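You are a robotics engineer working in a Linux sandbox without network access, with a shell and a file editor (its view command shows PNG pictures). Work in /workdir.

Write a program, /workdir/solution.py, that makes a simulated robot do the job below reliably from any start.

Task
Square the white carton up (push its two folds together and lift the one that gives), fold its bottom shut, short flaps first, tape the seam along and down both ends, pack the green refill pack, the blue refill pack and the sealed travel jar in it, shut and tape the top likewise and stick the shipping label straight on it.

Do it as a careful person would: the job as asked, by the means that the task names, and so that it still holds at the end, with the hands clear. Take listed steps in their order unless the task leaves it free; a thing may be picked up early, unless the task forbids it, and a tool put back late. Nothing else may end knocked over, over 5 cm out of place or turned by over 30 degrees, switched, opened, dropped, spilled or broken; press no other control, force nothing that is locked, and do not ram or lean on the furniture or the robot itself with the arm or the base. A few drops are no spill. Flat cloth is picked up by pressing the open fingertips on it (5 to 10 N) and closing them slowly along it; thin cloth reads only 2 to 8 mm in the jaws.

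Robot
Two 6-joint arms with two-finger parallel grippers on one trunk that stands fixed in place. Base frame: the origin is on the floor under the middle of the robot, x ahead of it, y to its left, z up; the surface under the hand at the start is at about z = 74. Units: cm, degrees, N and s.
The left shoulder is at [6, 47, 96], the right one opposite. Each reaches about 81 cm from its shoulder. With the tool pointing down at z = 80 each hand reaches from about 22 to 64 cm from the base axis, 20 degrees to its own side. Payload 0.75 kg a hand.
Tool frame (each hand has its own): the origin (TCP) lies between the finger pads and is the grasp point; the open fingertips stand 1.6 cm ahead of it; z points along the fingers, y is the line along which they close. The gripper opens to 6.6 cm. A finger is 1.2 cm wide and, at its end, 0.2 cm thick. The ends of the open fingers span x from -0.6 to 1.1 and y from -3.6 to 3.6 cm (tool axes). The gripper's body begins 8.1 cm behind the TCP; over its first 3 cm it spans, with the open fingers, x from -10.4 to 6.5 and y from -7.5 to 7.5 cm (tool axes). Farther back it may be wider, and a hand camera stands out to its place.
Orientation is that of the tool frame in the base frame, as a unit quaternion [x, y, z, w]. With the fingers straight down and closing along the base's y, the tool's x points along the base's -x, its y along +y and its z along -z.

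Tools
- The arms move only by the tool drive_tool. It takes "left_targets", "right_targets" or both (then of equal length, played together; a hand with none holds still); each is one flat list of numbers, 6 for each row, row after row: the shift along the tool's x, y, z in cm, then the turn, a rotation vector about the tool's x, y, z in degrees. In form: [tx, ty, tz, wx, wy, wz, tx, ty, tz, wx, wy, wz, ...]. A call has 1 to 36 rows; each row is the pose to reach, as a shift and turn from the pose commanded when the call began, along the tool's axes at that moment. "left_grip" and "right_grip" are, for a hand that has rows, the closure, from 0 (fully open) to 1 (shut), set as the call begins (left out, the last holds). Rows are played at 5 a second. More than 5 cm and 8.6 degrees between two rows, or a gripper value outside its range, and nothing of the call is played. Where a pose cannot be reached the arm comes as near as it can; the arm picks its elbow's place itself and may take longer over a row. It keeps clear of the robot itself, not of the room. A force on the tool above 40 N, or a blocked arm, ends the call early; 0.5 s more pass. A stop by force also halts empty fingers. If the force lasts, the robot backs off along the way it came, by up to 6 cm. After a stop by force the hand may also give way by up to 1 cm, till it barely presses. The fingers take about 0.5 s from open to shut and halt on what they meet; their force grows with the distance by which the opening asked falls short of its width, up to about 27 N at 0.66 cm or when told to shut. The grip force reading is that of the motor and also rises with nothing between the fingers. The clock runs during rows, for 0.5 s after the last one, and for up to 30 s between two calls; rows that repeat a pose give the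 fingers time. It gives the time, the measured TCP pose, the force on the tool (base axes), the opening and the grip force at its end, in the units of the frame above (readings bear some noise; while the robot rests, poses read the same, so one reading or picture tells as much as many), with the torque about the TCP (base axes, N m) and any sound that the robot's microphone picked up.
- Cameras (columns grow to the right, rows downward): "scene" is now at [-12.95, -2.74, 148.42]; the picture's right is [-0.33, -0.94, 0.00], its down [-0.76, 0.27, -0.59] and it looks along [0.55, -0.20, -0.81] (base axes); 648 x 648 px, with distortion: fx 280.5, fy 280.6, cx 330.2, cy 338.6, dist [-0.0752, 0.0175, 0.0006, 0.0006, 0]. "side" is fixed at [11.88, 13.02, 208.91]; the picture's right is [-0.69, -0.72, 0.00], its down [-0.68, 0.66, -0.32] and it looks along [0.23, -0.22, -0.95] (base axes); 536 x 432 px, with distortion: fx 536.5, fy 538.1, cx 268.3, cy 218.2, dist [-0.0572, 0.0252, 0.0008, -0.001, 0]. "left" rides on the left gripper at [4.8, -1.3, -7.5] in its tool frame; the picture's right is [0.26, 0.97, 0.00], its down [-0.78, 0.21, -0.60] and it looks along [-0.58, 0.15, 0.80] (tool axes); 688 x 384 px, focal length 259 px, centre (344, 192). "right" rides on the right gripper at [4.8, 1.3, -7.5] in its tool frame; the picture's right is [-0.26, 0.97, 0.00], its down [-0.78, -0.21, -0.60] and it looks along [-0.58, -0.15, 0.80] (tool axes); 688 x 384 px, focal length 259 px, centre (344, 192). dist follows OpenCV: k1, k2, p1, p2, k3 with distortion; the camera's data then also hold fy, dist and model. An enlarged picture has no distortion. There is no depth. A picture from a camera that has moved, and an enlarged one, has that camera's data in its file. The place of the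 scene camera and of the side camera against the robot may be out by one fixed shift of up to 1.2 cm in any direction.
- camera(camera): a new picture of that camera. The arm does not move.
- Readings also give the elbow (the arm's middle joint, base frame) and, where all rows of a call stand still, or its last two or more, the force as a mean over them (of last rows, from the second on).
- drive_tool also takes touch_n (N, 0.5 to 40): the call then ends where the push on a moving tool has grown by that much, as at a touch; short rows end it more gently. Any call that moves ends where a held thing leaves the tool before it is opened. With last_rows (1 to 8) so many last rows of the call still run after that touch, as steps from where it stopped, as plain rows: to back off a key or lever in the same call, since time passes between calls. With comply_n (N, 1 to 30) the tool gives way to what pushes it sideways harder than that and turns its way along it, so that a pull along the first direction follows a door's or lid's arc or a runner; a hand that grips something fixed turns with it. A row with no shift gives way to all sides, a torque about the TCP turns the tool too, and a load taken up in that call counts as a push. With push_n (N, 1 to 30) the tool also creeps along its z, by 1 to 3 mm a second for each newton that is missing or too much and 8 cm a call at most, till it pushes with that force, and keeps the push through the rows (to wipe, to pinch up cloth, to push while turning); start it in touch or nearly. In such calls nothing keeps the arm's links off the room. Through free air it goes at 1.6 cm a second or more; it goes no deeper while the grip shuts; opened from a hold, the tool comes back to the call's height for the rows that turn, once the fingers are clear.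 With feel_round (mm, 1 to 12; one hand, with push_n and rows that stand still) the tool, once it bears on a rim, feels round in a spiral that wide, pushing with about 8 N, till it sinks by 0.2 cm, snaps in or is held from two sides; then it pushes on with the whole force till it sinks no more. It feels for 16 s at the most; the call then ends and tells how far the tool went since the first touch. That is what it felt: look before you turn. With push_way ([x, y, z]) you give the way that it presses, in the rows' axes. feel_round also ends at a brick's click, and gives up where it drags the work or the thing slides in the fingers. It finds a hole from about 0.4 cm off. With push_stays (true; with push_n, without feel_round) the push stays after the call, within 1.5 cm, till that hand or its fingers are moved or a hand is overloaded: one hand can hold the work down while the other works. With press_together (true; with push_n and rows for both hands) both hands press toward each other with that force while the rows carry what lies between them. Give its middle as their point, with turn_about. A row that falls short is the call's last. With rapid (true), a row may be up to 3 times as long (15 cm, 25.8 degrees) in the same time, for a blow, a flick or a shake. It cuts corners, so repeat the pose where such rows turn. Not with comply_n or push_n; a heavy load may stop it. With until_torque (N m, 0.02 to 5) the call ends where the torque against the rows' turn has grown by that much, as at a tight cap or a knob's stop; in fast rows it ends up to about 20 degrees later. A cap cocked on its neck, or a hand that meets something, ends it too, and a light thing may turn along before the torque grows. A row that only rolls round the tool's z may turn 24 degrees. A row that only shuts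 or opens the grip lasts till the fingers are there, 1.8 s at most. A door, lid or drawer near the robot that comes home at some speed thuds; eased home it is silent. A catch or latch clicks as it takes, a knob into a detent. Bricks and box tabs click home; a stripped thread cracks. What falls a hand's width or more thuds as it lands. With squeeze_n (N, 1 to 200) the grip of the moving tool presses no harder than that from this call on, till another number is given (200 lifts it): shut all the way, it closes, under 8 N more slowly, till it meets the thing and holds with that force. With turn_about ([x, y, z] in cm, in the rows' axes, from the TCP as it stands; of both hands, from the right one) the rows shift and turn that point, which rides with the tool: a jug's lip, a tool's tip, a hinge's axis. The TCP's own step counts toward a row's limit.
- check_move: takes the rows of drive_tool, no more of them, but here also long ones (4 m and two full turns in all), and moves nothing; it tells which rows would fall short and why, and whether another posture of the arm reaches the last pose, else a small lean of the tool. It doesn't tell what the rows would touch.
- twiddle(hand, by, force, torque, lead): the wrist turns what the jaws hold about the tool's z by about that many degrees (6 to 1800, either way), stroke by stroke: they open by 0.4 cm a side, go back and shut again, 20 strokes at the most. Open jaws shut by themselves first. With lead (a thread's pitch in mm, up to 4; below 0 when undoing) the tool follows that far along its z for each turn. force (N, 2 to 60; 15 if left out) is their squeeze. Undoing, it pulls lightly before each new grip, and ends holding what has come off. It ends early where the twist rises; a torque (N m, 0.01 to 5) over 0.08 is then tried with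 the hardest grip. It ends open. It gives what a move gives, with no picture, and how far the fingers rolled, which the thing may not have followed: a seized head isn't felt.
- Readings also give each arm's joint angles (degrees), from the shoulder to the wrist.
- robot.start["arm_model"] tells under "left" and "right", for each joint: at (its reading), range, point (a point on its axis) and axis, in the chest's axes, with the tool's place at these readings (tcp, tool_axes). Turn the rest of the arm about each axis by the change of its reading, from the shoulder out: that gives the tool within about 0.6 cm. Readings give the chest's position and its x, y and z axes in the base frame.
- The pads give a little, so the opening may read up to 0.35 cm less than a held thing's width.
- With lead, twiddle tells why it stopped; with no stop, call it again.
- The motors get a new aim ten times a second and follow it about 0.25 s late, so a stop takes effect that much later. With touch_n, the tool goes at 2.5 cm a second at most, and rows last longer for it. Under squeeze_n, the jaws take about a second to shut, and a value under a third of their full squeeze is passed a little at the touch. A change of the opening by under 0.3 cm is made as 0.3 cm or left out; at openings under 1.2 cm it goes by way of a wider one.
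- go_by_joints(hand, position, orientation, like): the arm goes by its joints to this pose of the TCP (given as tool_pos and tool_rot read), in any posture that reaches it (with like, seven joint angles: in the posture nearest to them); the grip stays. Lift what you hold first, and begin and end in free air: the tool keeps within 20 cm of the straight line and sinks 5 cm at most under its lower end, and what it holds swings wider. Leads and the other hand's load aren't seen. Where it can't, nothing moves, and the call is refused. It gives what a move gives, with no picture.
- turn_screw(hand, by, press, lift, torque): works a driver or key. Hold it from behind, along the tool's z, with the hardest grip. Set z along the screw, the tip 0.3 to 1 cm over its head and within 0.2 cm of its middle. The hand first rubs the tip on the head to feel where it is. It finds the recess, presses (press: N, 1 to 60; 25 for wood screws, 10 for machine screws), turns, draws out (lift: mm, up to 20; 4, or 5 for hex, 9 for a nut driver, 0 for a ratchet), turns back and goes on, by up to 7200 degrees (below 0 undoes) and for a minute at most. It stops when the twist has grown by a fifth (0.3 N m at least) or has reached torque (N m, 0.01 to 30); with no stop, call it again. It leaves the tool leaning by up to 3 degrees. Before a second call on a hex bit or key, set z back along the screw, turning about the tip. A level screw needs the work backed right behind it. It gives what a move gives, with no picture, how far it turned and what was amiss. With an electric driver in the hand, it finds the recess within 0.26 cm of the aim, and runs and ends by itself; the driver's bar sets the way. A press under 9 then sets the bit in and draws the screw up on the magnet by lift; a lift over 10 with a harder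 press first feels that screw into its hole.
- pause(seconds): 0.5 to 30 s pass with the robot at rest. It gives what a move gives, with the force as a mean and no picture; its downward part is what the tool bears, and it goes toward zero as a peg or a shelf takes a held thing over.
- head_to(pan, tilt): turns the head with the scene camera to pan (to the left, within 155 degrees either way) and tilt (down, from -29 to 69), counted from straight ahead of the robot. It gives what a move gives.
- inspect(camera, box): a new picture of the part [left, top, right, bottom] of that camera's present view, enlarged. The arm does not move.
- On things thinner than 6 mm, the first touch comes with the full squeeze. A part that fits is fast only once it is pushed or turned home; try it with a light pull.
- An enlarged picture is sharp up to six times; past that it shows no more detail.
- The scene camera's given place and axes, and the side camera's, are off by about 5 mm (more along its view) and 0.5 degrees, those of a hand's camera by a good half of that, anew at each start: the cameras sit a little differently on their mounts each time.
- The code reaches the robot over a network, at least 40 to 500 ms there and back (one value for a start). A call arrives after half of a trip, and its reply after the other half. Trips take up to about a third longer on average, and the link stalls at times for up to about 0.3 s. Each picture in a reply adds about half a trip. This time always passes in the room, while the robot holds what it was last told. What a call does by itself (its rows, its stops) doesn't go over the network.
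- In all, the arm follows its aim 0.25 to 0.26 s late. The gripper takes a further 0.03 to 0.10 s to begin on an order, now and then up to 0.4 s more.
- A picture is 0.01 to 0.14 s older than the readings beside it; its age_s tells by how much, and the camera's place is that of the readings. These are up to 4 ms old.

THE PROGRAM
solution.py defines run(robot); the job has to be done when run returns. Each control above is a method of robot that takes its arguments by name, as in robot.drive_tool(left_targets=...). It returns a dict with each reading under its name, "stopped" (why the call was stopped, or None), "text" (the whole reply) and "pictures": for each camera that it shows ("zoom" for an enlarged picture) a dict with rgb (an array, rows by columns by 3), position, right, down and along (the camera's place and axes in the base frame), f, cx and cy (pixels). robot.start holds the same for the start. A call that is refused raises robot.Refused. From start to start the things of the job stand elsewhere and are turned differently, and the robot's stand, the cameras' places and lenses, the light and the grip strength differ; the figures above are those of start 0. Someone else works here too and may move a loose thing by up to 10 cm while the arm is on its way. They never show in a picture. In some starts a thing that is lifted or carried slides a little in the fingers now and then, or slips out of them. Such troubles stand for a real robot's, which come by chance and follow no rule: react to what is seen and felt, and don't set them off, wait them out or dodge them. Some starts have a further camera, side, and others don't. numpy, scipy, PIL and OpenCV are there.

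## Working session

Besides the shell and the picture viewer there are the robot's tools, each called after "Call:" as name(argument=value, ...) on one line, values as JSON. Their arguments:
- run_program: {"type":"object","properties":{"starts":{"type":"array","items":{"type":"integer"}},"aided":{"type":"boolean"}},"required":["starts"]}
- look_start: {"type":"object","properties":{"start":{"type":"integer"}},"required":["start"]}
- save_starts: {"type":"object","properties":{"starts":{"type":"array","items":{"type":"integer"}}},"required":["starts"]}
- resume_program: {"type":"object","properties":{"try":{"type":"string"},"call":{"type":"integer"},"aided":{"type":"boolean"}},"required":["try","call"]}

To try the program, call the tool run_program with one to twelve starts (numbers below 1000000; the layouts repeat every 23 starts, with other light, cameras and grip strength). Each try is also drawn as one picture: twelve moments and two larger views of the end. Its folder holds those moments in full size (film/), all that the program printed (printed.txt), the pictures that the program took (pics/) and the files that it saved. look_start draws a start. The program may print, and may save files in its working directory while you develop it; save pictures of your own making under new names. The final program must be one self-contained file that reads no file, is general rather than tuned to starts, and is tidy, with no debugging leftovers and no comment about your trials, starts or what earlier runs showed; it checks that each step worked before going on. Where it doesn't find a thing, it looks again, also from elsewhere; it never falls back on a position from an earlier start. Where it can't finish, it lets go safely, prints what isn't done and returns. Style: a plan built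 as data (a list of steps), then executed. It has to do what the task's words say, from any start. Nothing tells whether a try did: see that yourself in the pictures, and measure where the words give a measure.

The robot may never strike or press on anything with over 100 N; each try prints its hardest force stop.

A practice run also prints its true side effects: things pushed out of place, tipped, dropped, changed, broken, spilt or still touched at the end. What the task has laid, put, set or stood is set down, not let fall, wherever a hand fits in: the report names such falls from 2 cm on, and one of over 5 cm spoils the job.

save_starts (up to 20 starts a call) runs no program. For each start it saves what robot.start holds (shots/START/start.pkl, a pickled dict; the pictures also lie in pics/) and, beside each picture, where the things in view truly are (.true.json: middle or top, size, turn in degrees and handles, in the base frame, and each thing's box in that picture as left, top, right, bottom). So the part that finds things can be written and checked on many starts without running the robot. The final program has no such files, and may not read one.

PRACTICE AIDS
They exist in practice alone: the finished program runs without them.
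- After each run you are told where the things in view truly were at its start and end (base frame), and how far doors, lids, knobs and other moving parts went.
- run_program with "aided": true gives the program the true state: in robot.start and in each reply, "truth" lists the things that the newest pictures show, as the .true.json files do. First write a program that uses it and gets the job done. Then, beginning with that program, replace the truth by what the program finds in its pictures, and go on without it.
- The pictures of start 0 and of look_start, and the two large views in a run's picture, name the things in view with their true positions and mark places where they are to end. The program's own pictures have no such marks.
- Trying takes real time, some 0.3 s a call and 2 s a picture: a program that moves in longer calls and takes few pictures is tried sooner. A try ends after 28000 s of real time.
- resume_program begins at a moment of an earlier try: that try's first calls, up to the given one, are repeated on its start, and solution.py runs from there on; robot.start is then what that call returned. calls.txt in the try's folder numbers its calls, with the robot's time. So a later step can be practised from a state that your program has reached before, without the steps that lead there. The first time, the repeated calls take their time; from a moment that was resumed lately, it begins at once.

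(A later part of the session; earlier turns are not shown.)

```bash
cd /workdir; cat src/d_model.py src/e_ways.py
```

```text
# ---------------------------------------------------------------- the things

END, SIDE = 11.175, 7.675          # from the carton's middle to the middle of its end and side walls
WALL, FLAP, CARD = 6.05, 7.6, 0.35  # half the walls' height, the flaps' length, the card's thickness
ON_FLAPS, ON_BOTTOM = TABLE + 2 * WALL + FLAP, TABLE + 2 * WALL + CARD / 2
GOODS = {'green pack': vec(5.75, 2.6, 2), 'blue pack': vec(5.75, 2.6, 2), 'jar': vec(2.8, 2.8, 5.1)}
FEEDER, LABEL = vec(6, 6, 3.7), vec(5.7, 3.8, 0)

# The gun's axes: x runs from the handle to the nose, y toward the roll; the origin is in the roller.
GUN_GRIP, GUN_HEIGHT = vec(-22.7, 3.8, 0), 2.9
GUN_BALLS = np.array([(x, 3.8, 0, 2) for x in (-28.5, -25, -21.5, -18)] + [(0, 0, z, 1.4) for z in (-1.6, 1.6)]
                     + [(-10.55 + 2.8 * cos(a), 6.2 + 2.8 * sin(a), 0, 3.1) for a in range(0, 360, 60)] + [(-4, 2, 0, 3)])


def tube_balls(shears):
    """Balls along the rims of the lying carton, from the middle of the wall that it lies on."""
    return np.array([(x + up * 2 * SIDE * cos(shear), y, 0.5 + up * 2 * SIDE * sin(shear), 0.3)
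                     for shear, x, y, up in product(shears, np.linspace(-END, END, 5), (-13.6, -7, 0, 7, 13.6),
                                                    (0, 0.33, 0.67, 1))])


def box_balls(half, middle=(0, 0, 0)):
    """Small balls all over a box."""
    grid = product(*[np.linspace(-h, h, 2 + int(h / 2.5)) for h in half])
    return np.array([(*(np.array(point) + middle), 0.3) for point in grid])


def placed(pose, balls):
    points = carry(pose, balls[:, :3])
    return np.concatenate([points, np.broadcast_to(balls[:, 3:], points.shape[:-1] + (1,))], -1)


def pack_model(colour):
    return np.concatenate([outline(rectangle(*GOODS['green pack'])),
                           patch((-5.4, -4, -2.3), (-2.2, -1.2, 1.2, 2.2), 2, colour, 2),
                           patch((-1.4, 0.5, 3, 5.4), (-2.3, 0, 2.3), 2, LIGHT)])


GOODS_COLOURS = {'green pack': GREEN, 'blue pack': BLUE, 'jar': YELLOW}
GOODS_MODELS = {
    'green pack': pack_model(GREEN), 'blue pack': pack_model(BLUE),
    'jar': np.concatenate([ring(0, 0, 5.1, 0.4, YELLOW, 2), ring(0, 0, 5.1, 1.05, YELLOW, 2), ring(0, 0, 5.1, 1.3, EDGE),
                           ring(0, 0, 5.1, 1.8, TAN), ring(0, 0, 5.1, 2.85, EDGE, 0.5)])}
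LABEL_MODEL = np.concatenate([outline(rectangle(*LABEL)), patch(np.linspace(-5.3, 5.3, 8), (-3.5, 3.5), 0, LIGHT, 1.5),
                              patch(np.linspace(-3, 6.4, 8), (-4.5, 4.5), 0, DARK, 1.5),
                              patch([6.4], (-3, -1, 1, 3), 0, DARK, 1.5)])
HANGING_LABEL = [(-5.5, 0.65), (-2.15, -1.05), (3.7, -5.9)]
HANGING_LABEL_MODEL = outline([(x, s * LABEL[1], z) for s in (1, -1) for x, z in HANGING_LABEL[::s]])
STUCK_LABEL_MODEL = np.concatenate([outline(rectangle(*LABEL)), patch(np.linspace(-5.2, 5.2, 8), (-3.4,), 0, LIGHT),
                                    patch(np.linspace(-4.2, 4.2, 8), (-1.8, 0, 1.8), 0, BUSY, 0.5)])
SHUT_MODEL = np.concatenate([outline(rectangle(END + 0.1, SIDE + 0.15, 0.15)),
                             *[stroke((x, -SIDE, 0), (x, -SIDE, -11), 10) for x in (-END - 0.15, END + 0.15)]])
SEAM_TAPE = patch(np.linspace(-10.5, 10.5, 22), np.linspace(-2.2, 2.2, 12), 0.2, TAN).reshape(22, 12, 8)
WALL_TAPE = probes([[(END + 0.2, y, -z) for y in (-1, 0, 1)] for z in np.arange(0.5, 9, 0.25)], TAN)
TAPED_MODEL = np.concatenate([
    SHUT_MODEL, outline(rectangle(END + 0.2, 2.4, 0.2)),
    patch(np.linspace(-10.8, 10.8, 14), (-1.8, 1.8), 0.2, TAN), patch((-12, 12), (-1.5, 0, 1.5), 0.2, TAN, -2),
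    patch(np.linspace(-10.8, 10.8, 14), (-3.1, 3.1), 0.2, TAN, -1)])
LYING_GUN_MODEL = np.concatenate([
    ring(-10.55, 6.2, 2.5, 5.4, EDGE), ring(-10.55, 6.2, 2.5, 3.7, EDGE), ring(-10.55, 6.2, 2.5, 4.6, TAN),
    ring(-10.55, 6.2, 2.5, 2.6, BLUE), ring(0, 0, 2.7, 1.2, EDGE, 2), ring(0, 0, 2.7, 0.7, DARK, 2),
    patch(np.linspace(-29, -17.5, 10), (3.2, 4.4), 1.5, BLUE, 1.5),
    patch(np.linspace(-29, -19, 8), (1.8, 7.2), 1.5, BLUE, -1)])
HELD_GUN_MODEL = np.concatenate([
    outline([(x, y, -3.1) for x, y in ((-17.55, 2.25), (-17.55, 7.75), (-7.2, 7.9), (0.7, 1), (0.1, -0.2), (-4.35, 1))]),
    ring(-10.25, 6.35, -2.55, 5.45, EDGE, 1.5, (22, 160)), ring(-10.25, 6.35, -2.55, 3.7, EDGE, 1, (30, 152)),
    ring(-10.25, 6.35, 2.5, 5.45, EDGE, 1, (100, 170)), ring(-10.25, 6.35, 0, 5.45, TAN, 1, (110, 170)),
    ring(-10.25, 6.35, -2.55, 4.6, TAN, 0.7, (30, 152)), patch((-21, -20, -19), (3.4, 4.2), -1.5, BLUE)])


def carton_panels(shear, upper, lower):
    """The corner and the two sides of each wall and flap, about the carton's middle.

    `upper` and `lower` are the angles of the left, right, near and far flap at each end.
    """
    along = 11 * X + np.zeros(np.shape(shear) + (3,))
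    across = 7.5 * np.stack([cos(shear), sin(shear), 0 * shear], -1)
    panels = []
    for k, (middle, half) in enumerate(((-along, across), (along, -across), (-across, -along), (across, along))):
        out = np.cross(Z, unit(half))
        middle, reach = middle + out * CARD / 2, WALL - 0.4 * (k < 2)
        panels.append((middle - half - reach * Z, 2 * half, 2 * reach * Z + 0 * half))
        half = half - 0.3 * unit(half)
        for up, angles in ((Z, upper), (-Z, lower)):
            angle = np.asarray(angles)[..., k, None]
            panels.append((middle - half + reach * up, 2 * half, FLAP * (up * cos(angle) - out * sin(angle))))
    return np.moveaxis(np.array(panels), (0, 1), (-3, -2))


def carton_layout():
    """The carton's probes: on which panel each lies, where, along which of its sides, its kind and weight."""
    rows = []
    for panel in range(12):
        count, wall = (7 if panel < 6 else 10), panel % 3 == 0
        for s in (np.arange(count) + 0.5) / count:
            rows += [] if wall else [(panel, s, 0, 1, EDGE, 0.6), (panel, s, 1, 1, EDGE, 1.2)]
        for t in (np.arange(7 if wall else 4) + 0.5) / (7 if wall else 4):
            rows += [(panel, s, t, 2, EDGE, 1) for s in ((0,) if wall else (0, 1))]
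        rows += [(panel, s, t, 1, BUSY, -0.7) for s in (0.2, 0.4, 0.6, 0.8) for t in (0.33, 0.67)]
    return np.array(rows)


CARTON_LAYOUT = carton_layout()


def carton_model(panels, layout=CARTON_LAYOUT):
    own = panels[..., layout[:, 0].astype(int), :, :]
    points = own[..., 0, :] + layout[:, 1:2] * own[..., 1, :] + layout[:, 2:3] * own[..., 2, :]
    return probes(points, layout[:, 4], layout[:, 5], unit(np.where(layout[:, 3:4] == 1, own[..., 1, :], own[..., 2, :])))


def in_view(points, eye, panels):
    """Whether no panel stands between the eye and each point."""
    rays = unit(eye - points)[:, None, :, None] + np.zeros((len(panels), 1, 1))
    sides = np.broadcast_to(np.swapaxes(panels[:, 1:], 1, 2), rays.shape[:-1] + (2,))
    offsets = (points[:, None] - panels[:, 0])[..., None]
    s, t, distance = np.moveaxis(np.linalg.solve(np.concatenate([sides, -rays], -1), offsets)[..., 0], -1, 0)
    return ~((np.abs(s - 0.5) < 0.52) & (np.abs(t - 0.5) < 0.52) & (distance > 0.45)).any(1)


# ---------------------------------------------------------------- the ways of the hands
# A way is a list of key poses in the frame of the thing worked on; most come as several ways to choose from.


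def holds(name, offsets=(0, 3.5, -3.5), tilts=(0, 20, -20, 40, -40)):
    """Ways to hold one of the goods, in its own axes."""
    depth = GOODS[name][2] - 2.2
    turns, offsets = (range(0, 360, 30), [0]) if name == 'jar' else ((0, 180), offsets)
    return np.array([spin(Z, turn) @ shift(x, 0, depth + 1) @ spin(Y, -tilt) @ tool((0, 0, -1), -Z, Y)
                     for x, tilt, turn in product(offsets, tilts, turns)])


DRAG = tool((8, 0, 1.3), -Z, X)
STOP = either([tool((x, 0, z), (sin(50), 0, -cos(50)), X) for x, z in ((-10.2, 0.15), (-12.8, 0.15), (-17, 3))], (0, 20, -20))
LIPS, HANGING_LIPS = (np.array([shift(0, -11.3, 2 * SIDE + CARD / 2) @ spin(Z, swing) @ spin(X, -dip) @ frame(0 * Z, Y, up)
                                for swing, up in product((25, 10, 40, -5, 52), (Z, -Z))]) for dip in (15, 5))


def at_fold(x, z, tilt=30):
    """The leading corner of the shut fingertips at this place."""
    return tool((x + 0.6 * cos(tilt), 0, z - 0.6 * sin(tilt)), (-sin(tilt), 0, -cos(tilt)), -Y)


def astride_fold(shear, above=0.0):
    """One fingertip of the open hand on the upper wall, the other behind the right one."""
    x, z = 11 + 15 * cos(shear), 2 * CARD + 15 * sin(shear)
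    behind = np.interp(shear, (62, 90, 120, 145), (-1.2, 0.35, 1.9, 3.2))
    return tool((x + behind - 3.0, 0, z - 1.4 + above), (-sin(25), 0, -cos(25)), X)


def short_flap(end, flare=0.0):
    """Ways for the open hand to fold the short flap of one end (-1 left, 1 right) down, and to pinch it."""
    def way(lean):
        tips = [(13.4 + flare, 11), (13.3 + flare, 6), (10.6, 4.6), (9, 3), (7.6, 1), (7.2, -0.8), (7.4, -2.7)]
        gaps = [OPEN] * len(tips) + [0.8]
        across = vec(end * cos(lean), 0, -sin(lean))
        return [tool(vec(end * x, 0, z) + across * gap / 2, (-end * sin(lean), 0, -cos(lean)), X)
                for (x, z), gap in zip(tips + [(END - 0.5, -2.7)], gaps)]

    leans = (0, 8, 16, 22) if end < 0 else (0,)
    return np.concatenate([either(way(lean)) @ shift(-1.2, 0, 0) for lean in leans])


def astride(tip, out, lean=22):
    """The open hand with one fingertip at this place, the other farther `out` and lower: behind a wall."""
    return tool(vec(*tip) + (out * cos(lean) - Z * sin(lean)) * OPEN / 2, -out * sin(lean) - Z * cos(lean), out)


def far_flap(spread):
    """The way that folds the far flap, from upright or from spread outward."""
    keys = [(15.2, 2.6, 12), (13.8, 2.8, 12), (12, 4.7, 10)] if spread else [(11.3, 6.8, 3)]
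    keys += [(9.4, 5.9, 7), (6.5, 5.8, 12), (4.3, 4.8, 17), (2.6, 2.8, 22), (1.6, 0.5, 22)]
    return np.array([[astride((7, y, z), Y, lean) for y, z, lean in keys]])


LEFT_STOP = either([astride((x, 0, z), -X) for x, z in ((-7.5, 6), (-7, 1.2), (-5.3, 1.2), (-5.3, 0.3))])
NEAR_FLAP = np.array([[slanted((3, y, z), 35, dip if z < 3 else 35)
                       for y, z in ((-11.5, 7.3), (-9, 6.7), (-4, 6), (-1.8, 4.8), (-1.3, 2), (-2, -0.8))] for dip in (35, 44)])
NEAR_STOP = np.array([slanted((6, -y, 2.4), 35, 35) for y in (8.6, 7, 6, 7, 8)])
SEAM = np.array([[slanted((x, y, z), 26, dip) for y, z in ((-1, 8), (0, 5.2), (1.2, 2.8), (1.5, 1.2), (1.5, 0.5))]
                 for x, dip in ((3.5, 29), (4, 37))])


def end_press(end, way):
    """Ways for a level hand to come up to an end wall, press on it, roll the carton over one way, and let go."""
    keys = [(3, 0, 0), (-1.1, 0, 0), (-1.1, 6, 0), (-1.1, 8, 60), (-1.1, 8, 120), (-1.1, 5, 180), (-1.1, -1.4, 180), (3, -0.7, 180)]
    way = [shift(end * (END + out), 0, z - WALL - 3) @ spin(X, way * roll) @ tool(0 * Z, -end * X, Z) for out, z, roll in keys]
    return np.array([rolled(way, roll + slant) for slant in (0, 20, -20, 35, -35) for roll in (0, 180)])


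NEAR_PINCH = np.array([[tool((-1, -SIDE, z), (sin(20), 0, -cos(20)), -Y) for z in (11, 1.5)]])
FLARE = np.array([[tool((1, y, z), (-sin(35), 0, -cos(35)), Y) for y, z in
                   [(5, 11), (5.5, 5.5)] + [(SIDE + 5.7 * sin(a), 5.7 * cos(a) - a / 70) for a in (10, 30, 50, 66, 82)]]])
PEEK = tool((-3, 0, 11), (sin(20), -sin(12), -1), -X)


def packed(name, end, above=0.0):
    """Where one of the goods is let go: a pack leans, so that the hand's rail stays inside the carton."""
    _, width, height = GOODS[name]
    if not end:
        return level(0, 2.2, height - 11.95 + above, 90)
    return shift(6.6 * end, 0.9, width * sin(27) + height * cos(27) - 11.55 + above) @ spin(Y, -27 * end) @ spin(Z, 90)


def packing_holds(name):
    return holds(name, [1.7], [17])


PITCH = 25
TAPING = [(-15, -3, 15), (-9, -6.5, 9), (-9, 0, 18), (0, 1.4, 27), (11, 1.4, 30), (12.6, 0, 85), (12.6, -7, 85), (13.5, -7, 30)]


def gun_at(x, z, lean):
    """The gun with its roller at this place over the seam, its handle leaning to the right."""
    return frame((x, 0, z), Y, (-cos(lean), 0, sin(lean)))


def lean_at(x):
    """How far the gun leans while it rolls along the top."""
    return np.interp(x, (-8, 0, 3), (20, 26, 32))


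def gun_hold(pitch):
    """The hand on the gun's handle, in the gun's axes; at pitch 0 the fingers point to the nose."""
    return frame(GUN_GRIP, (cos(pitch), 0, sin(pitch)), Y)


def wall_view(end):
    """Poses from which a hand's camera sees an end wall between the open fingers."""
    return np.array([[spin(Z, swing, end * END * X) @ tool((end * (END + 7), 0, 1), (-end * sin(lean), 0, -cos(lean)), -end * Y)]
                     for swing, lean in product((0, 15, -15), (20, 35, 5))])


def end_hold(end):
    """Ways for a slanted hand to come up to an end wall and press on it."""
    return np.concatenate([either([tool((end * (END + out), 0, -4.5), (-end * sin(lean), 0, -cos(lean)), Y) for out in (3, -1.2)])
                           for lean in (55, 40, 70)])


def on_top(end):
    """Ways for a hand to come down on the shut carton near one end."""
    return np.concatenate([either([tool((8.5 * end, 0, z), (-end * sin(lean), 0, -cos(lean)), Y) for z in (4, 0)])
                           for lean in (30, 45, 60)])


LABEL_SPOT = shift(0, 2.9, 0.3)


def label_pinch(swing, x=0.0, z=0.0, pitch=25):
    """The hand on the label's near end, one finger under it; swung, it comes more from the left."""
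    return shift(x - 4.2, 0, z) @ spin(Y, pitch) @ spin(Z, -swing) @ tool(0 * Z, X, -Z)


def label_approach(swing):
    return [shift(-back * cos(swing), back * sin(swing), 0) @ label_pinch(swing) for back in (4.5, 0)]


def label_laying(swing):
    """The way that lays the hanging label down about its far end, and draws the finger out from under it."""
    keys = [(2, 8.5), *[(9.9 - 9.8 * cos(a), 9.8 * sin(a)) for a in (36, 25, 14, 4)], (-4.8, 0.6)]
    return np.array([label_pinch(swing, x, z, 30 - 5 * (z > 8)) for x, z in keys])


def dabbing(x, z):
    return tool((x, 0, z), (-sin(25), 0, -cos(25)), Y)
```

```bash
cd /workdir; cat src/e_sight.py; cat dv.sh dev/s1.py; cat dry.sh
```

```text
# ---------------------------------------------------------------- seeing the things

class Sight:
    """Knows where the things are. Each see_ method looks anew and tells whether the thing has moved."""

    def __init__(self, robot):
        self.driver, self.eye = Driver(robot), Eye(robot)
        self.calibration = Calibration(self.driver, self.eye)
        self.goods, self.shear, self.flaps, self.stands = {}, 2, np.zeros(4), False

    def features(self, point, half=None, hand=None, masked=True):
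        """Of the scene camera's picture about a point, or of the picture from a hand."""
        balls = np.concatenate([arm.balls(arm.pose, loaded=False) for arm in self.driver.arms])[:None if masked else 0]
        if hand is None:
            return Features(self.eye.look(point, half), point, balls, self.white)
        view = self.eye.look_from(hand)
        grey = (view.grey > 0.45 * np.percentile(view.grey, 95)) & (np.ptp(view.rgb, axis=2) < 0.25 * view.grey)
        return Features(view, point, balls, np.percentile(view.rgb[grey], 35, axis=0))

    @staticmethod
    def locate(features, model, pose, spread):
        """Fit a rigid model that lies level, near this pose."""
        z, size = pose[2, 3], norm(model[:, :2]).mean()
        found = features.fit(lambda params: posed(levels(params, z), model),
                             (*spot(pose)[:2], heading(pose)), spread, (1, 1, 50 / size))
        return levels(found, z), features.quality(posed(levels(found, z), model))

    def find(self, name, model, pose, spreads, least):
        """Look for a thing ever more widely about this pose, and then closely where it seems to be."""
        size = norm(model[:, :2]).max()
        for spread in spreads:
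            found, quality = self.locate(self.features(spot(pose), max(spread[:2]) + size), model, pose, spread)
            if max(spread[:2]) > 15:
                found, quality = self.locate(self.features(spot(found), 4 + size), model, found, (3, 3, min(15, spread[2])))
            if quality > least:
                return found
        raise Trouble(f'the {name} is not to be seen')

    def see_table(self):
        """The table's colour, which stands for white, and its front and left edge."""
        view = self.eye.look(vec(40, 0, TABLE), 65)
        xs, ys = np.arange(16, 66, 0.2), np.arange(-60, 64, 0.2)
        rgb = view.at(view.pixel(np.dstack(np.broadcast_arrays(xs, ys[:, None], TABLE))))
        self.white = np.nanmedian(rgb[ys < 30][:, (xs > 32) & (xs < 38)], (0, 1))
        ahead = np.nanpercentile(rgb[ys < 30][:, xs < 38].mean(2), 75, axis=0)
        self.edge = xs[2 + np.argmax(ahead[4:] - ahead[:-4])]
        across = np.nanmedian(rgb[ys > 25][:, xs > self.edge].mean(2), axis=1)
        drops = np.nan_to_num(across[:-5] - across[5:])
        self.side_edge = ys[ys > 25][3 + np.argmax(drops > 0.5 * drops.max())]

    def see_all(self):
        self.see_table()
        blocks, middle = self.driver.blocks, self.edge + 18
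        for name, half in GOODS.items():
            self.goods.setdefault(name, level(middle, 10, TABLE + half[2], 0))
            self.see_item(name, (24, 32))
        self.set_label(self.find('label', LABEL_MODEL, level(middle + 10, 8, TABLE + 7.5, 0), [(20, 22, 45)], 0.6))
        self.gun = level(middle + 15, -62, TABLE + GUN_HEIGHT, 0)
        self.see_gun((24, 24, 45))
        self.gun_home = self.gun
        self.flat = level(middle, -18, TABLE, -80)
        self.see_lying((18, 18, 32))
        far = carry(self.flat, [(-END, 14, 0), (26, 14, 0)])
        front = max(min(far[:, 0].max() + 1, 62), self.edge + 38)
        blocks['leaflet'] = [(shift(front, far[:, 1].mean(), TABLE) @ spin(Y, 15) @ shift(15, 0, 14), vec(15, 26, 14))]
        blocks.pop('unseen', None)

    def set_label(self, label):
        self.label = label
        self.driver.blocks.update(feeder=[(label @ shift(2.6, 0, -3.8), FEEDER)], label=[(label, LABEL - 0.7)])

    def see_label(self):
        old = self.label
        self.set_label(self.find('label', LABEL_MODEL, old, [(12, 12, 30)], 0.6))
        return strides(old, self.label, 0.6, 5) > 1

    def see_held_label(self, label):
        """Where the label is that should hang at this pose, reckoned as if it lay flat."""
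        tip = carry(label, -4.2 * X)

        def model(params):
            tilts = screw(0 * params[..., :3], params[..., [3, 4, 2]] * (X + Y))
            return posed(levels(params, tip[2]) @ tilts @ shift(4.2 * X), HANGING_LABEL_MODEL)

        features = self.features(carry(label, -2 * Z), 11)
        found = features.fit(model, (*tip[:2], heading(label), 0, 0), (2, 2, 20, 5, 6), (1, 1, 7, 14, 7))
        self.quality = features.quality(model(found))
        return levels(found, tip[2]) @ shift(4.2 * X)

    def set_item(self, name, pose):
        self.goods[name] = pose
        self.driver.blocks[name] = [(pose, GOODS[name])]

    def see_item(self, name, reach=(12, 12)):
        old, turn = self.goods[name], 0 if name == 'jar' else 180
        self.set_item(name, self.find(name, GOODS_MODELS[name], old, [(*reach, turn), (35, 40, turn)], 0.55))
        return strides(old, self.goods[name], 0.5, 6) > 1

    def see_item_from(self, arm, name):
        """Tells whether the item lies under the hand."""
        old = self.goods[name]
        new, self.quality = self.locate(self.features(spot(old), hand=arm), GOODS_MODELS[name], old,
                                        (2, 2, 0 if name == 'jar' else 15))
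        if self.quality > 0.42:
            self.set_item(name, new)
        return self.quality > 0.42

    def see_packed(self, name, end):
        """Where one of the goods is in the carton, in its axes, as the left hand sees it; None if it isn't at this end."""
        old = self.top @ level(7 * end, 1.5, GOODS[name][2] - 11.6, 90)
        new, self.quality = self.locate(self.features(spot(old), hand=self.driver.left), GOODS_MODELS[name], old,
                                        (3, 3, 0 if name == 'jar' else 180))
        return inverse(self.top) @ new if self.quality > 0.42 else None

    def see_inside(self, name):
        """Whether the left hand sees the colour of one of the goods anywhere in the carton."""
        floor = patch(np.arange(-10, 10, 0.5), np.arange(-7, 7, 0.5), -8, GOODS_COLOURS[name])
        return self.features(carry(self.top, -8 * Z), hand=self.driver.left).values(posed(self.top, floor)).sum() > 10

    def set_gun(self, gun):
        self.gun = gun
        self.driver.blocks['gun'] = [(gun @ shift(-8, 5, 0), vec(9.6, 6.7, GUN_HEIGHT)),
                                     (gun @ shift(-23.5, 3.8, 0), vec(6, 1.8, 1.8))]

    def see_gun(self, spread=(12, 12, 40)):
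        self.set_gun(self.find('tape gun', LYING_GUN_MODEL, self.gun, [spread, (30, 30, 60), (30, 45, 180)], 0.5))

    def see_gun_from(self, arm):
        """Tells whether the gun lies under the hand."""
        new, self.quality = self.locate(self.features(carry(self.gun, (-14, 5, 0)), hand=arm), LYING_GUN_MODEL,
                                        self.gun, (2.5, 2.5, 6))
        if self.quality > 0.42:
            self.set_gun(new)
        return self.quality > 0.42

    def set_hold(self, hold):
        self.hold = hold
        self.driver.right.load = placed(hold, GUN_BALLS)

    def see_held_gun(self, slip):
        """Finds how the gun sits in the right hand; `slip` is how far it may have slid there.

        Its distance from the camera is that at which its handle lies between the jaws.
        """
        arm = self.driver.right
        gun, grip = arm.pose @ self.hold, spot(inverse(self.hold)) * (X + Z) + GUN_GRIP * Y
        middle = carry(gun, (-10, 5, -2.5))
        features = self.features(middle, 16, masked=False)
        sight = frame(middle, middle - features.view.eye, gun[:3, 0])
        ray = sight[:3, 2] @ gun[:3, :3]
        trust = ray / vec(slip, 0.4, slip) ** 2

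        def moved(params):
            poses = sight @ screw(params[..., :3] * (X + Y), params[..., [3, 4, 2]]) @ inverse(sight) @ gun
            depth = (spot(inverse(poses) @ arm.pose) - grip) @ trust / (ray @ trust)
            poses[..., :3, 3] += depth[..., None] * sight[:3, 2]
            return poses

        found = np.zeros(5)
        for spread in (4.5, 4.5, 15, 12, 7), (0.5, 0.5, 2, 4, 4):
            found = features.fit(lambda params: posed(moved(params), HELD_GUN_MODEL), found, spread, (1, 1, 8, 12, 15))
        self.quality = features.quality(posed(moved(found), HELD_GUN_MODEL))
        if self.quality < 0.4:
            raise Trouble('the tape gun is not to be seen in the hand')
        self.set_hold(inverse(arm.pose) @ moved(found))

    def fit_carton(self, features, shape, start, spread, steps):
        """Fit the carton; shape(parameters) gives its pose and its panels."""
        for _ in range(2):
            pose, panels = shape(np.asarray(start, float))
            shown = in_view(carton_model(panels)[:, :3], carry(inverse(pose), features.view.eye), panels)

            def model(params, layout=CARTON_LAYOUT[shown]):
                poses, panels = shape(params)
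                return posed(poses, carton_model(panels, layout))

            start = features.fit(model, start, spread, steps)
            spread = np.minimum(spread, np.asarray(steps) * 1.5)
        return start, features.quality(model(start))

    def set_lying(self, flat, shear):
        self.flat, self.shear, self.stands = flat, shear, False
        lean, height = SIDE * cos(shear), SIDE * sin(shear) + CARD / 2
        self.driver.blocks['carton'] = [(flat @ shift(lean, 0, height), vec(END + abs(lean) + 0.2, WALL + FLAP, height))]

    @staticmethod
    def lying_shape(params):
        shear = params[..., 3]
        middle = spin(X, 90 + 0 * shear)
        middle[..., 0, 3], middle[..., 2, 3] = 7.5 * cos(shear), CARD + 7.5 * sin(shear)
        return levels(params, TABLE) @ middle, carton_panels(shear, np.zeros(4), np.zeros(4))

    def see_lying(self, spread=(11, 11, 25), give=0):
        """`give` is by how much the walls' angle may have changed."""
        old, best = self.flat, (None, 0)
        searches = [(self.shear, spread, give, 0.45)] + [(shear, (24, 24, 40), 25, 1) for shear in (10, 45, 85)]
        for k, (shear, spread, give, enough) in enumerate(searches):
            if k < 2:
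                features = self.features(carry(old, (SIDE * cos(shear), 0, SIDE * sin(shear))), 18 + max(spread[:2]))
            found = self.fit_carton(features, self.lying_shape, (*spot(old)[:2], heading(old), shear), (*spread, give), (1, 1, 4, 4))
            best = max(best, found, key=lambda fit: fit[1])
            if best[1] > enough:
                break
        found, self.quality = best
        if self.quality < 0.25:
            raise Trouble('the carton is not to be seen')
        self.set_lying(levels(found, TABLE), max(found[3], 2))
        return strides(old, self.flat, 1, 4) > 1

    @property
    def spread(self):
        return self.flaps[3] < -15

    def set_standing(self, top):
        self.top, self.stands = top, True
        height = FLAP * max(cos(self.flaps).max(), 0.05)
        self.driver.blocks['carton'] = [(top @ shift(0, 0, height - 14), vec(END + 0.5, SIDE + 0.5, 14))]
        if self.spread:
            self.driver.blocks['carton'].append((top @ shift(0, SIDE, 0) @ spin(X, -45) @ shift(0, 0, FLAP / 2), vec(END, 1, FLAP / 2)))

    def standing_shape(self, params):
        lower = np.full(4, 0 if self.top[2, 3] > ON_BOTTOM + 1 else 90)
        return levels(params, self.top[2, 3] - WALL), carton_panels(params[..., 3], np.minimum(params[..., 4:], 120), lower)

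    def see_standing(self, spread=(11, 11, 25), give=(30, 30, 30, 30)):
        """`give` is by how much the angles of the left, right, near and far flap may have changed.

        A carton that may have moved by over 5 cm is also looked for more widely.
        """
        old, best = self.top, (None, 0)
        for spread in [spread] + [(16, 16, 45)] * (spread[0] > 5):
            found = self.fit_carton(self.features(carry(old, -3 * Z), 19 + max(spread[:2])), self.standing_shape,
                                    (*spot(old)[:2], heading(old), self.shear, *self.flaps),
                                    (*spread, 15 * (self.shear != 90), *give), (1, 1, 4, 6, 8, 8, 8, 8))
            best = found if found[1] > best[1] + 0.08 else best
            if best[1] > 0.4:
                break
        found, self.quality = best
        if self.quality < 0.25:
            raise Trouble('the carton is not to be seen')
        self.shear, self.flaps = found[3], np.minimum(found[4:], 120)
        self.set_standing(levels(found, old[2, 3]))
        return strides(old, self.top, 1, 4) > 1

    def tell_stance(self):
        """Whether the carton that was just seen standing rather lies."""
        standing, top = self.quality, self.top
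        with suppress(Trouble):
            self.see_lying((16, 16, 45))
        if self.quality < standing + 0.1:
            self.set_standing(top)

    def see_carried(self, axis):
        """The open carton between both hands, near this pose of the line through them; it may have rolled about it."""
        def pose(params):
            return axis @ screw(params[..., [3, 0, 0]] * (X + Y), params[..., [1, 1, 2]] * (X + Z))

        def shape(params):
            return pose(params) @ shift(-3 * Z), carton_panels(90 + 0 * params[..., 0], np.zeros(4), np.full(4, 90))

        found, self.quality = self.fit_carton(self.features(spot(axis), 24), shape, np.zeros(4), (5, 50, 8, 2), (1, 5, 4, 1))
        return pose(found)

    def see_seam(self):
        """Follows the shut carton while it is taped; tells up to which x the tape lies on the seam."""
        features = self.features(carry(self.top, -2 * Z), 18)
        top, self.quality = self.locate(features, SHUT_MODEL, self.top, (2.2, 2.2, 7))
        if self.quality > 0.47:
            self.set_standing(top)
        return self.tape_end(features, self.top, SEAM_TAPE)[0]

    def see_wall_tape(self, arm):
        """How far down its end wall the tape reaches, as the hand there sees it."""
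        wall = self.top @ spin(Z, 180 * (arm.side > 0))
        return -self.tape_end(self.features(carry(wall, (END, 0, -3)), hand=arm, masked=False), wall, WALL_TAPE)[2]

    @staticmethod
    def tape_end(features, pose, rows):
        """The place of the first row of probes in which no tape shows, or of the last row."""
        laid = features.values(posed(pose, rows.reshape(-1, 8))).reshape(len(rows), -1).max(1) > 0.5
        return rows[np.argmin(np.r_[laid[:-1], False]), 0, :3]

    def see_taped(self, spread=(11, 11, 25)):
        old, top = self.top, self.find('taped carton', TAPED_MODEL, self.top, [spread, (15, 15, 40)], 0.45)
        self.flaps = np.full(4, 90.0)
        self.set_standing(top)
        return strides(old, top, 1, 4) > 1

    def see_carton(self):
        """Looks for the carton in whatever state it was left."""
        if not self.stands:
            return self.see_lying(give=45)
        if self.flaps.min() > 80:
            with suppress(Trouble):
                return self.see_taped()
        return self.see_standing(give=np.r_[60 * (self.flaps[:2] < 89), 60, 60])

#!/bin/bash
# dv.sh steps.py [run mark]
cat src/[a-f]*.py dev/aid.py "$1" > solution.py; python3 -m py_compile solution.py || exit
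[ -n "$2" ] && ./res.sh $2 $3
exit 0
LOUD=()
QUIET=1
#!/bin/bash
export OMP_NUM_THREADS=1 OPENBLAS_NUM_THREADS=1; python3 ${1:-tmp/t.py} 0 > tmp/o0 2>&1 & python3 ${1:-tmp/t.py} 1 > tmp/o1 2>&1; wait
if grep -q Traceback tmp/o0 tmp/o1; then grep -A30 Traceback tmp/o0 tmp/o1 -h | grep -v '\^\^' | tail -12 | cut -c1-200; fi; cat tmp/o0 tmp/o1 | grep '^ \?[0-9]' | sort -n | cut -c1-${2:-200}
```

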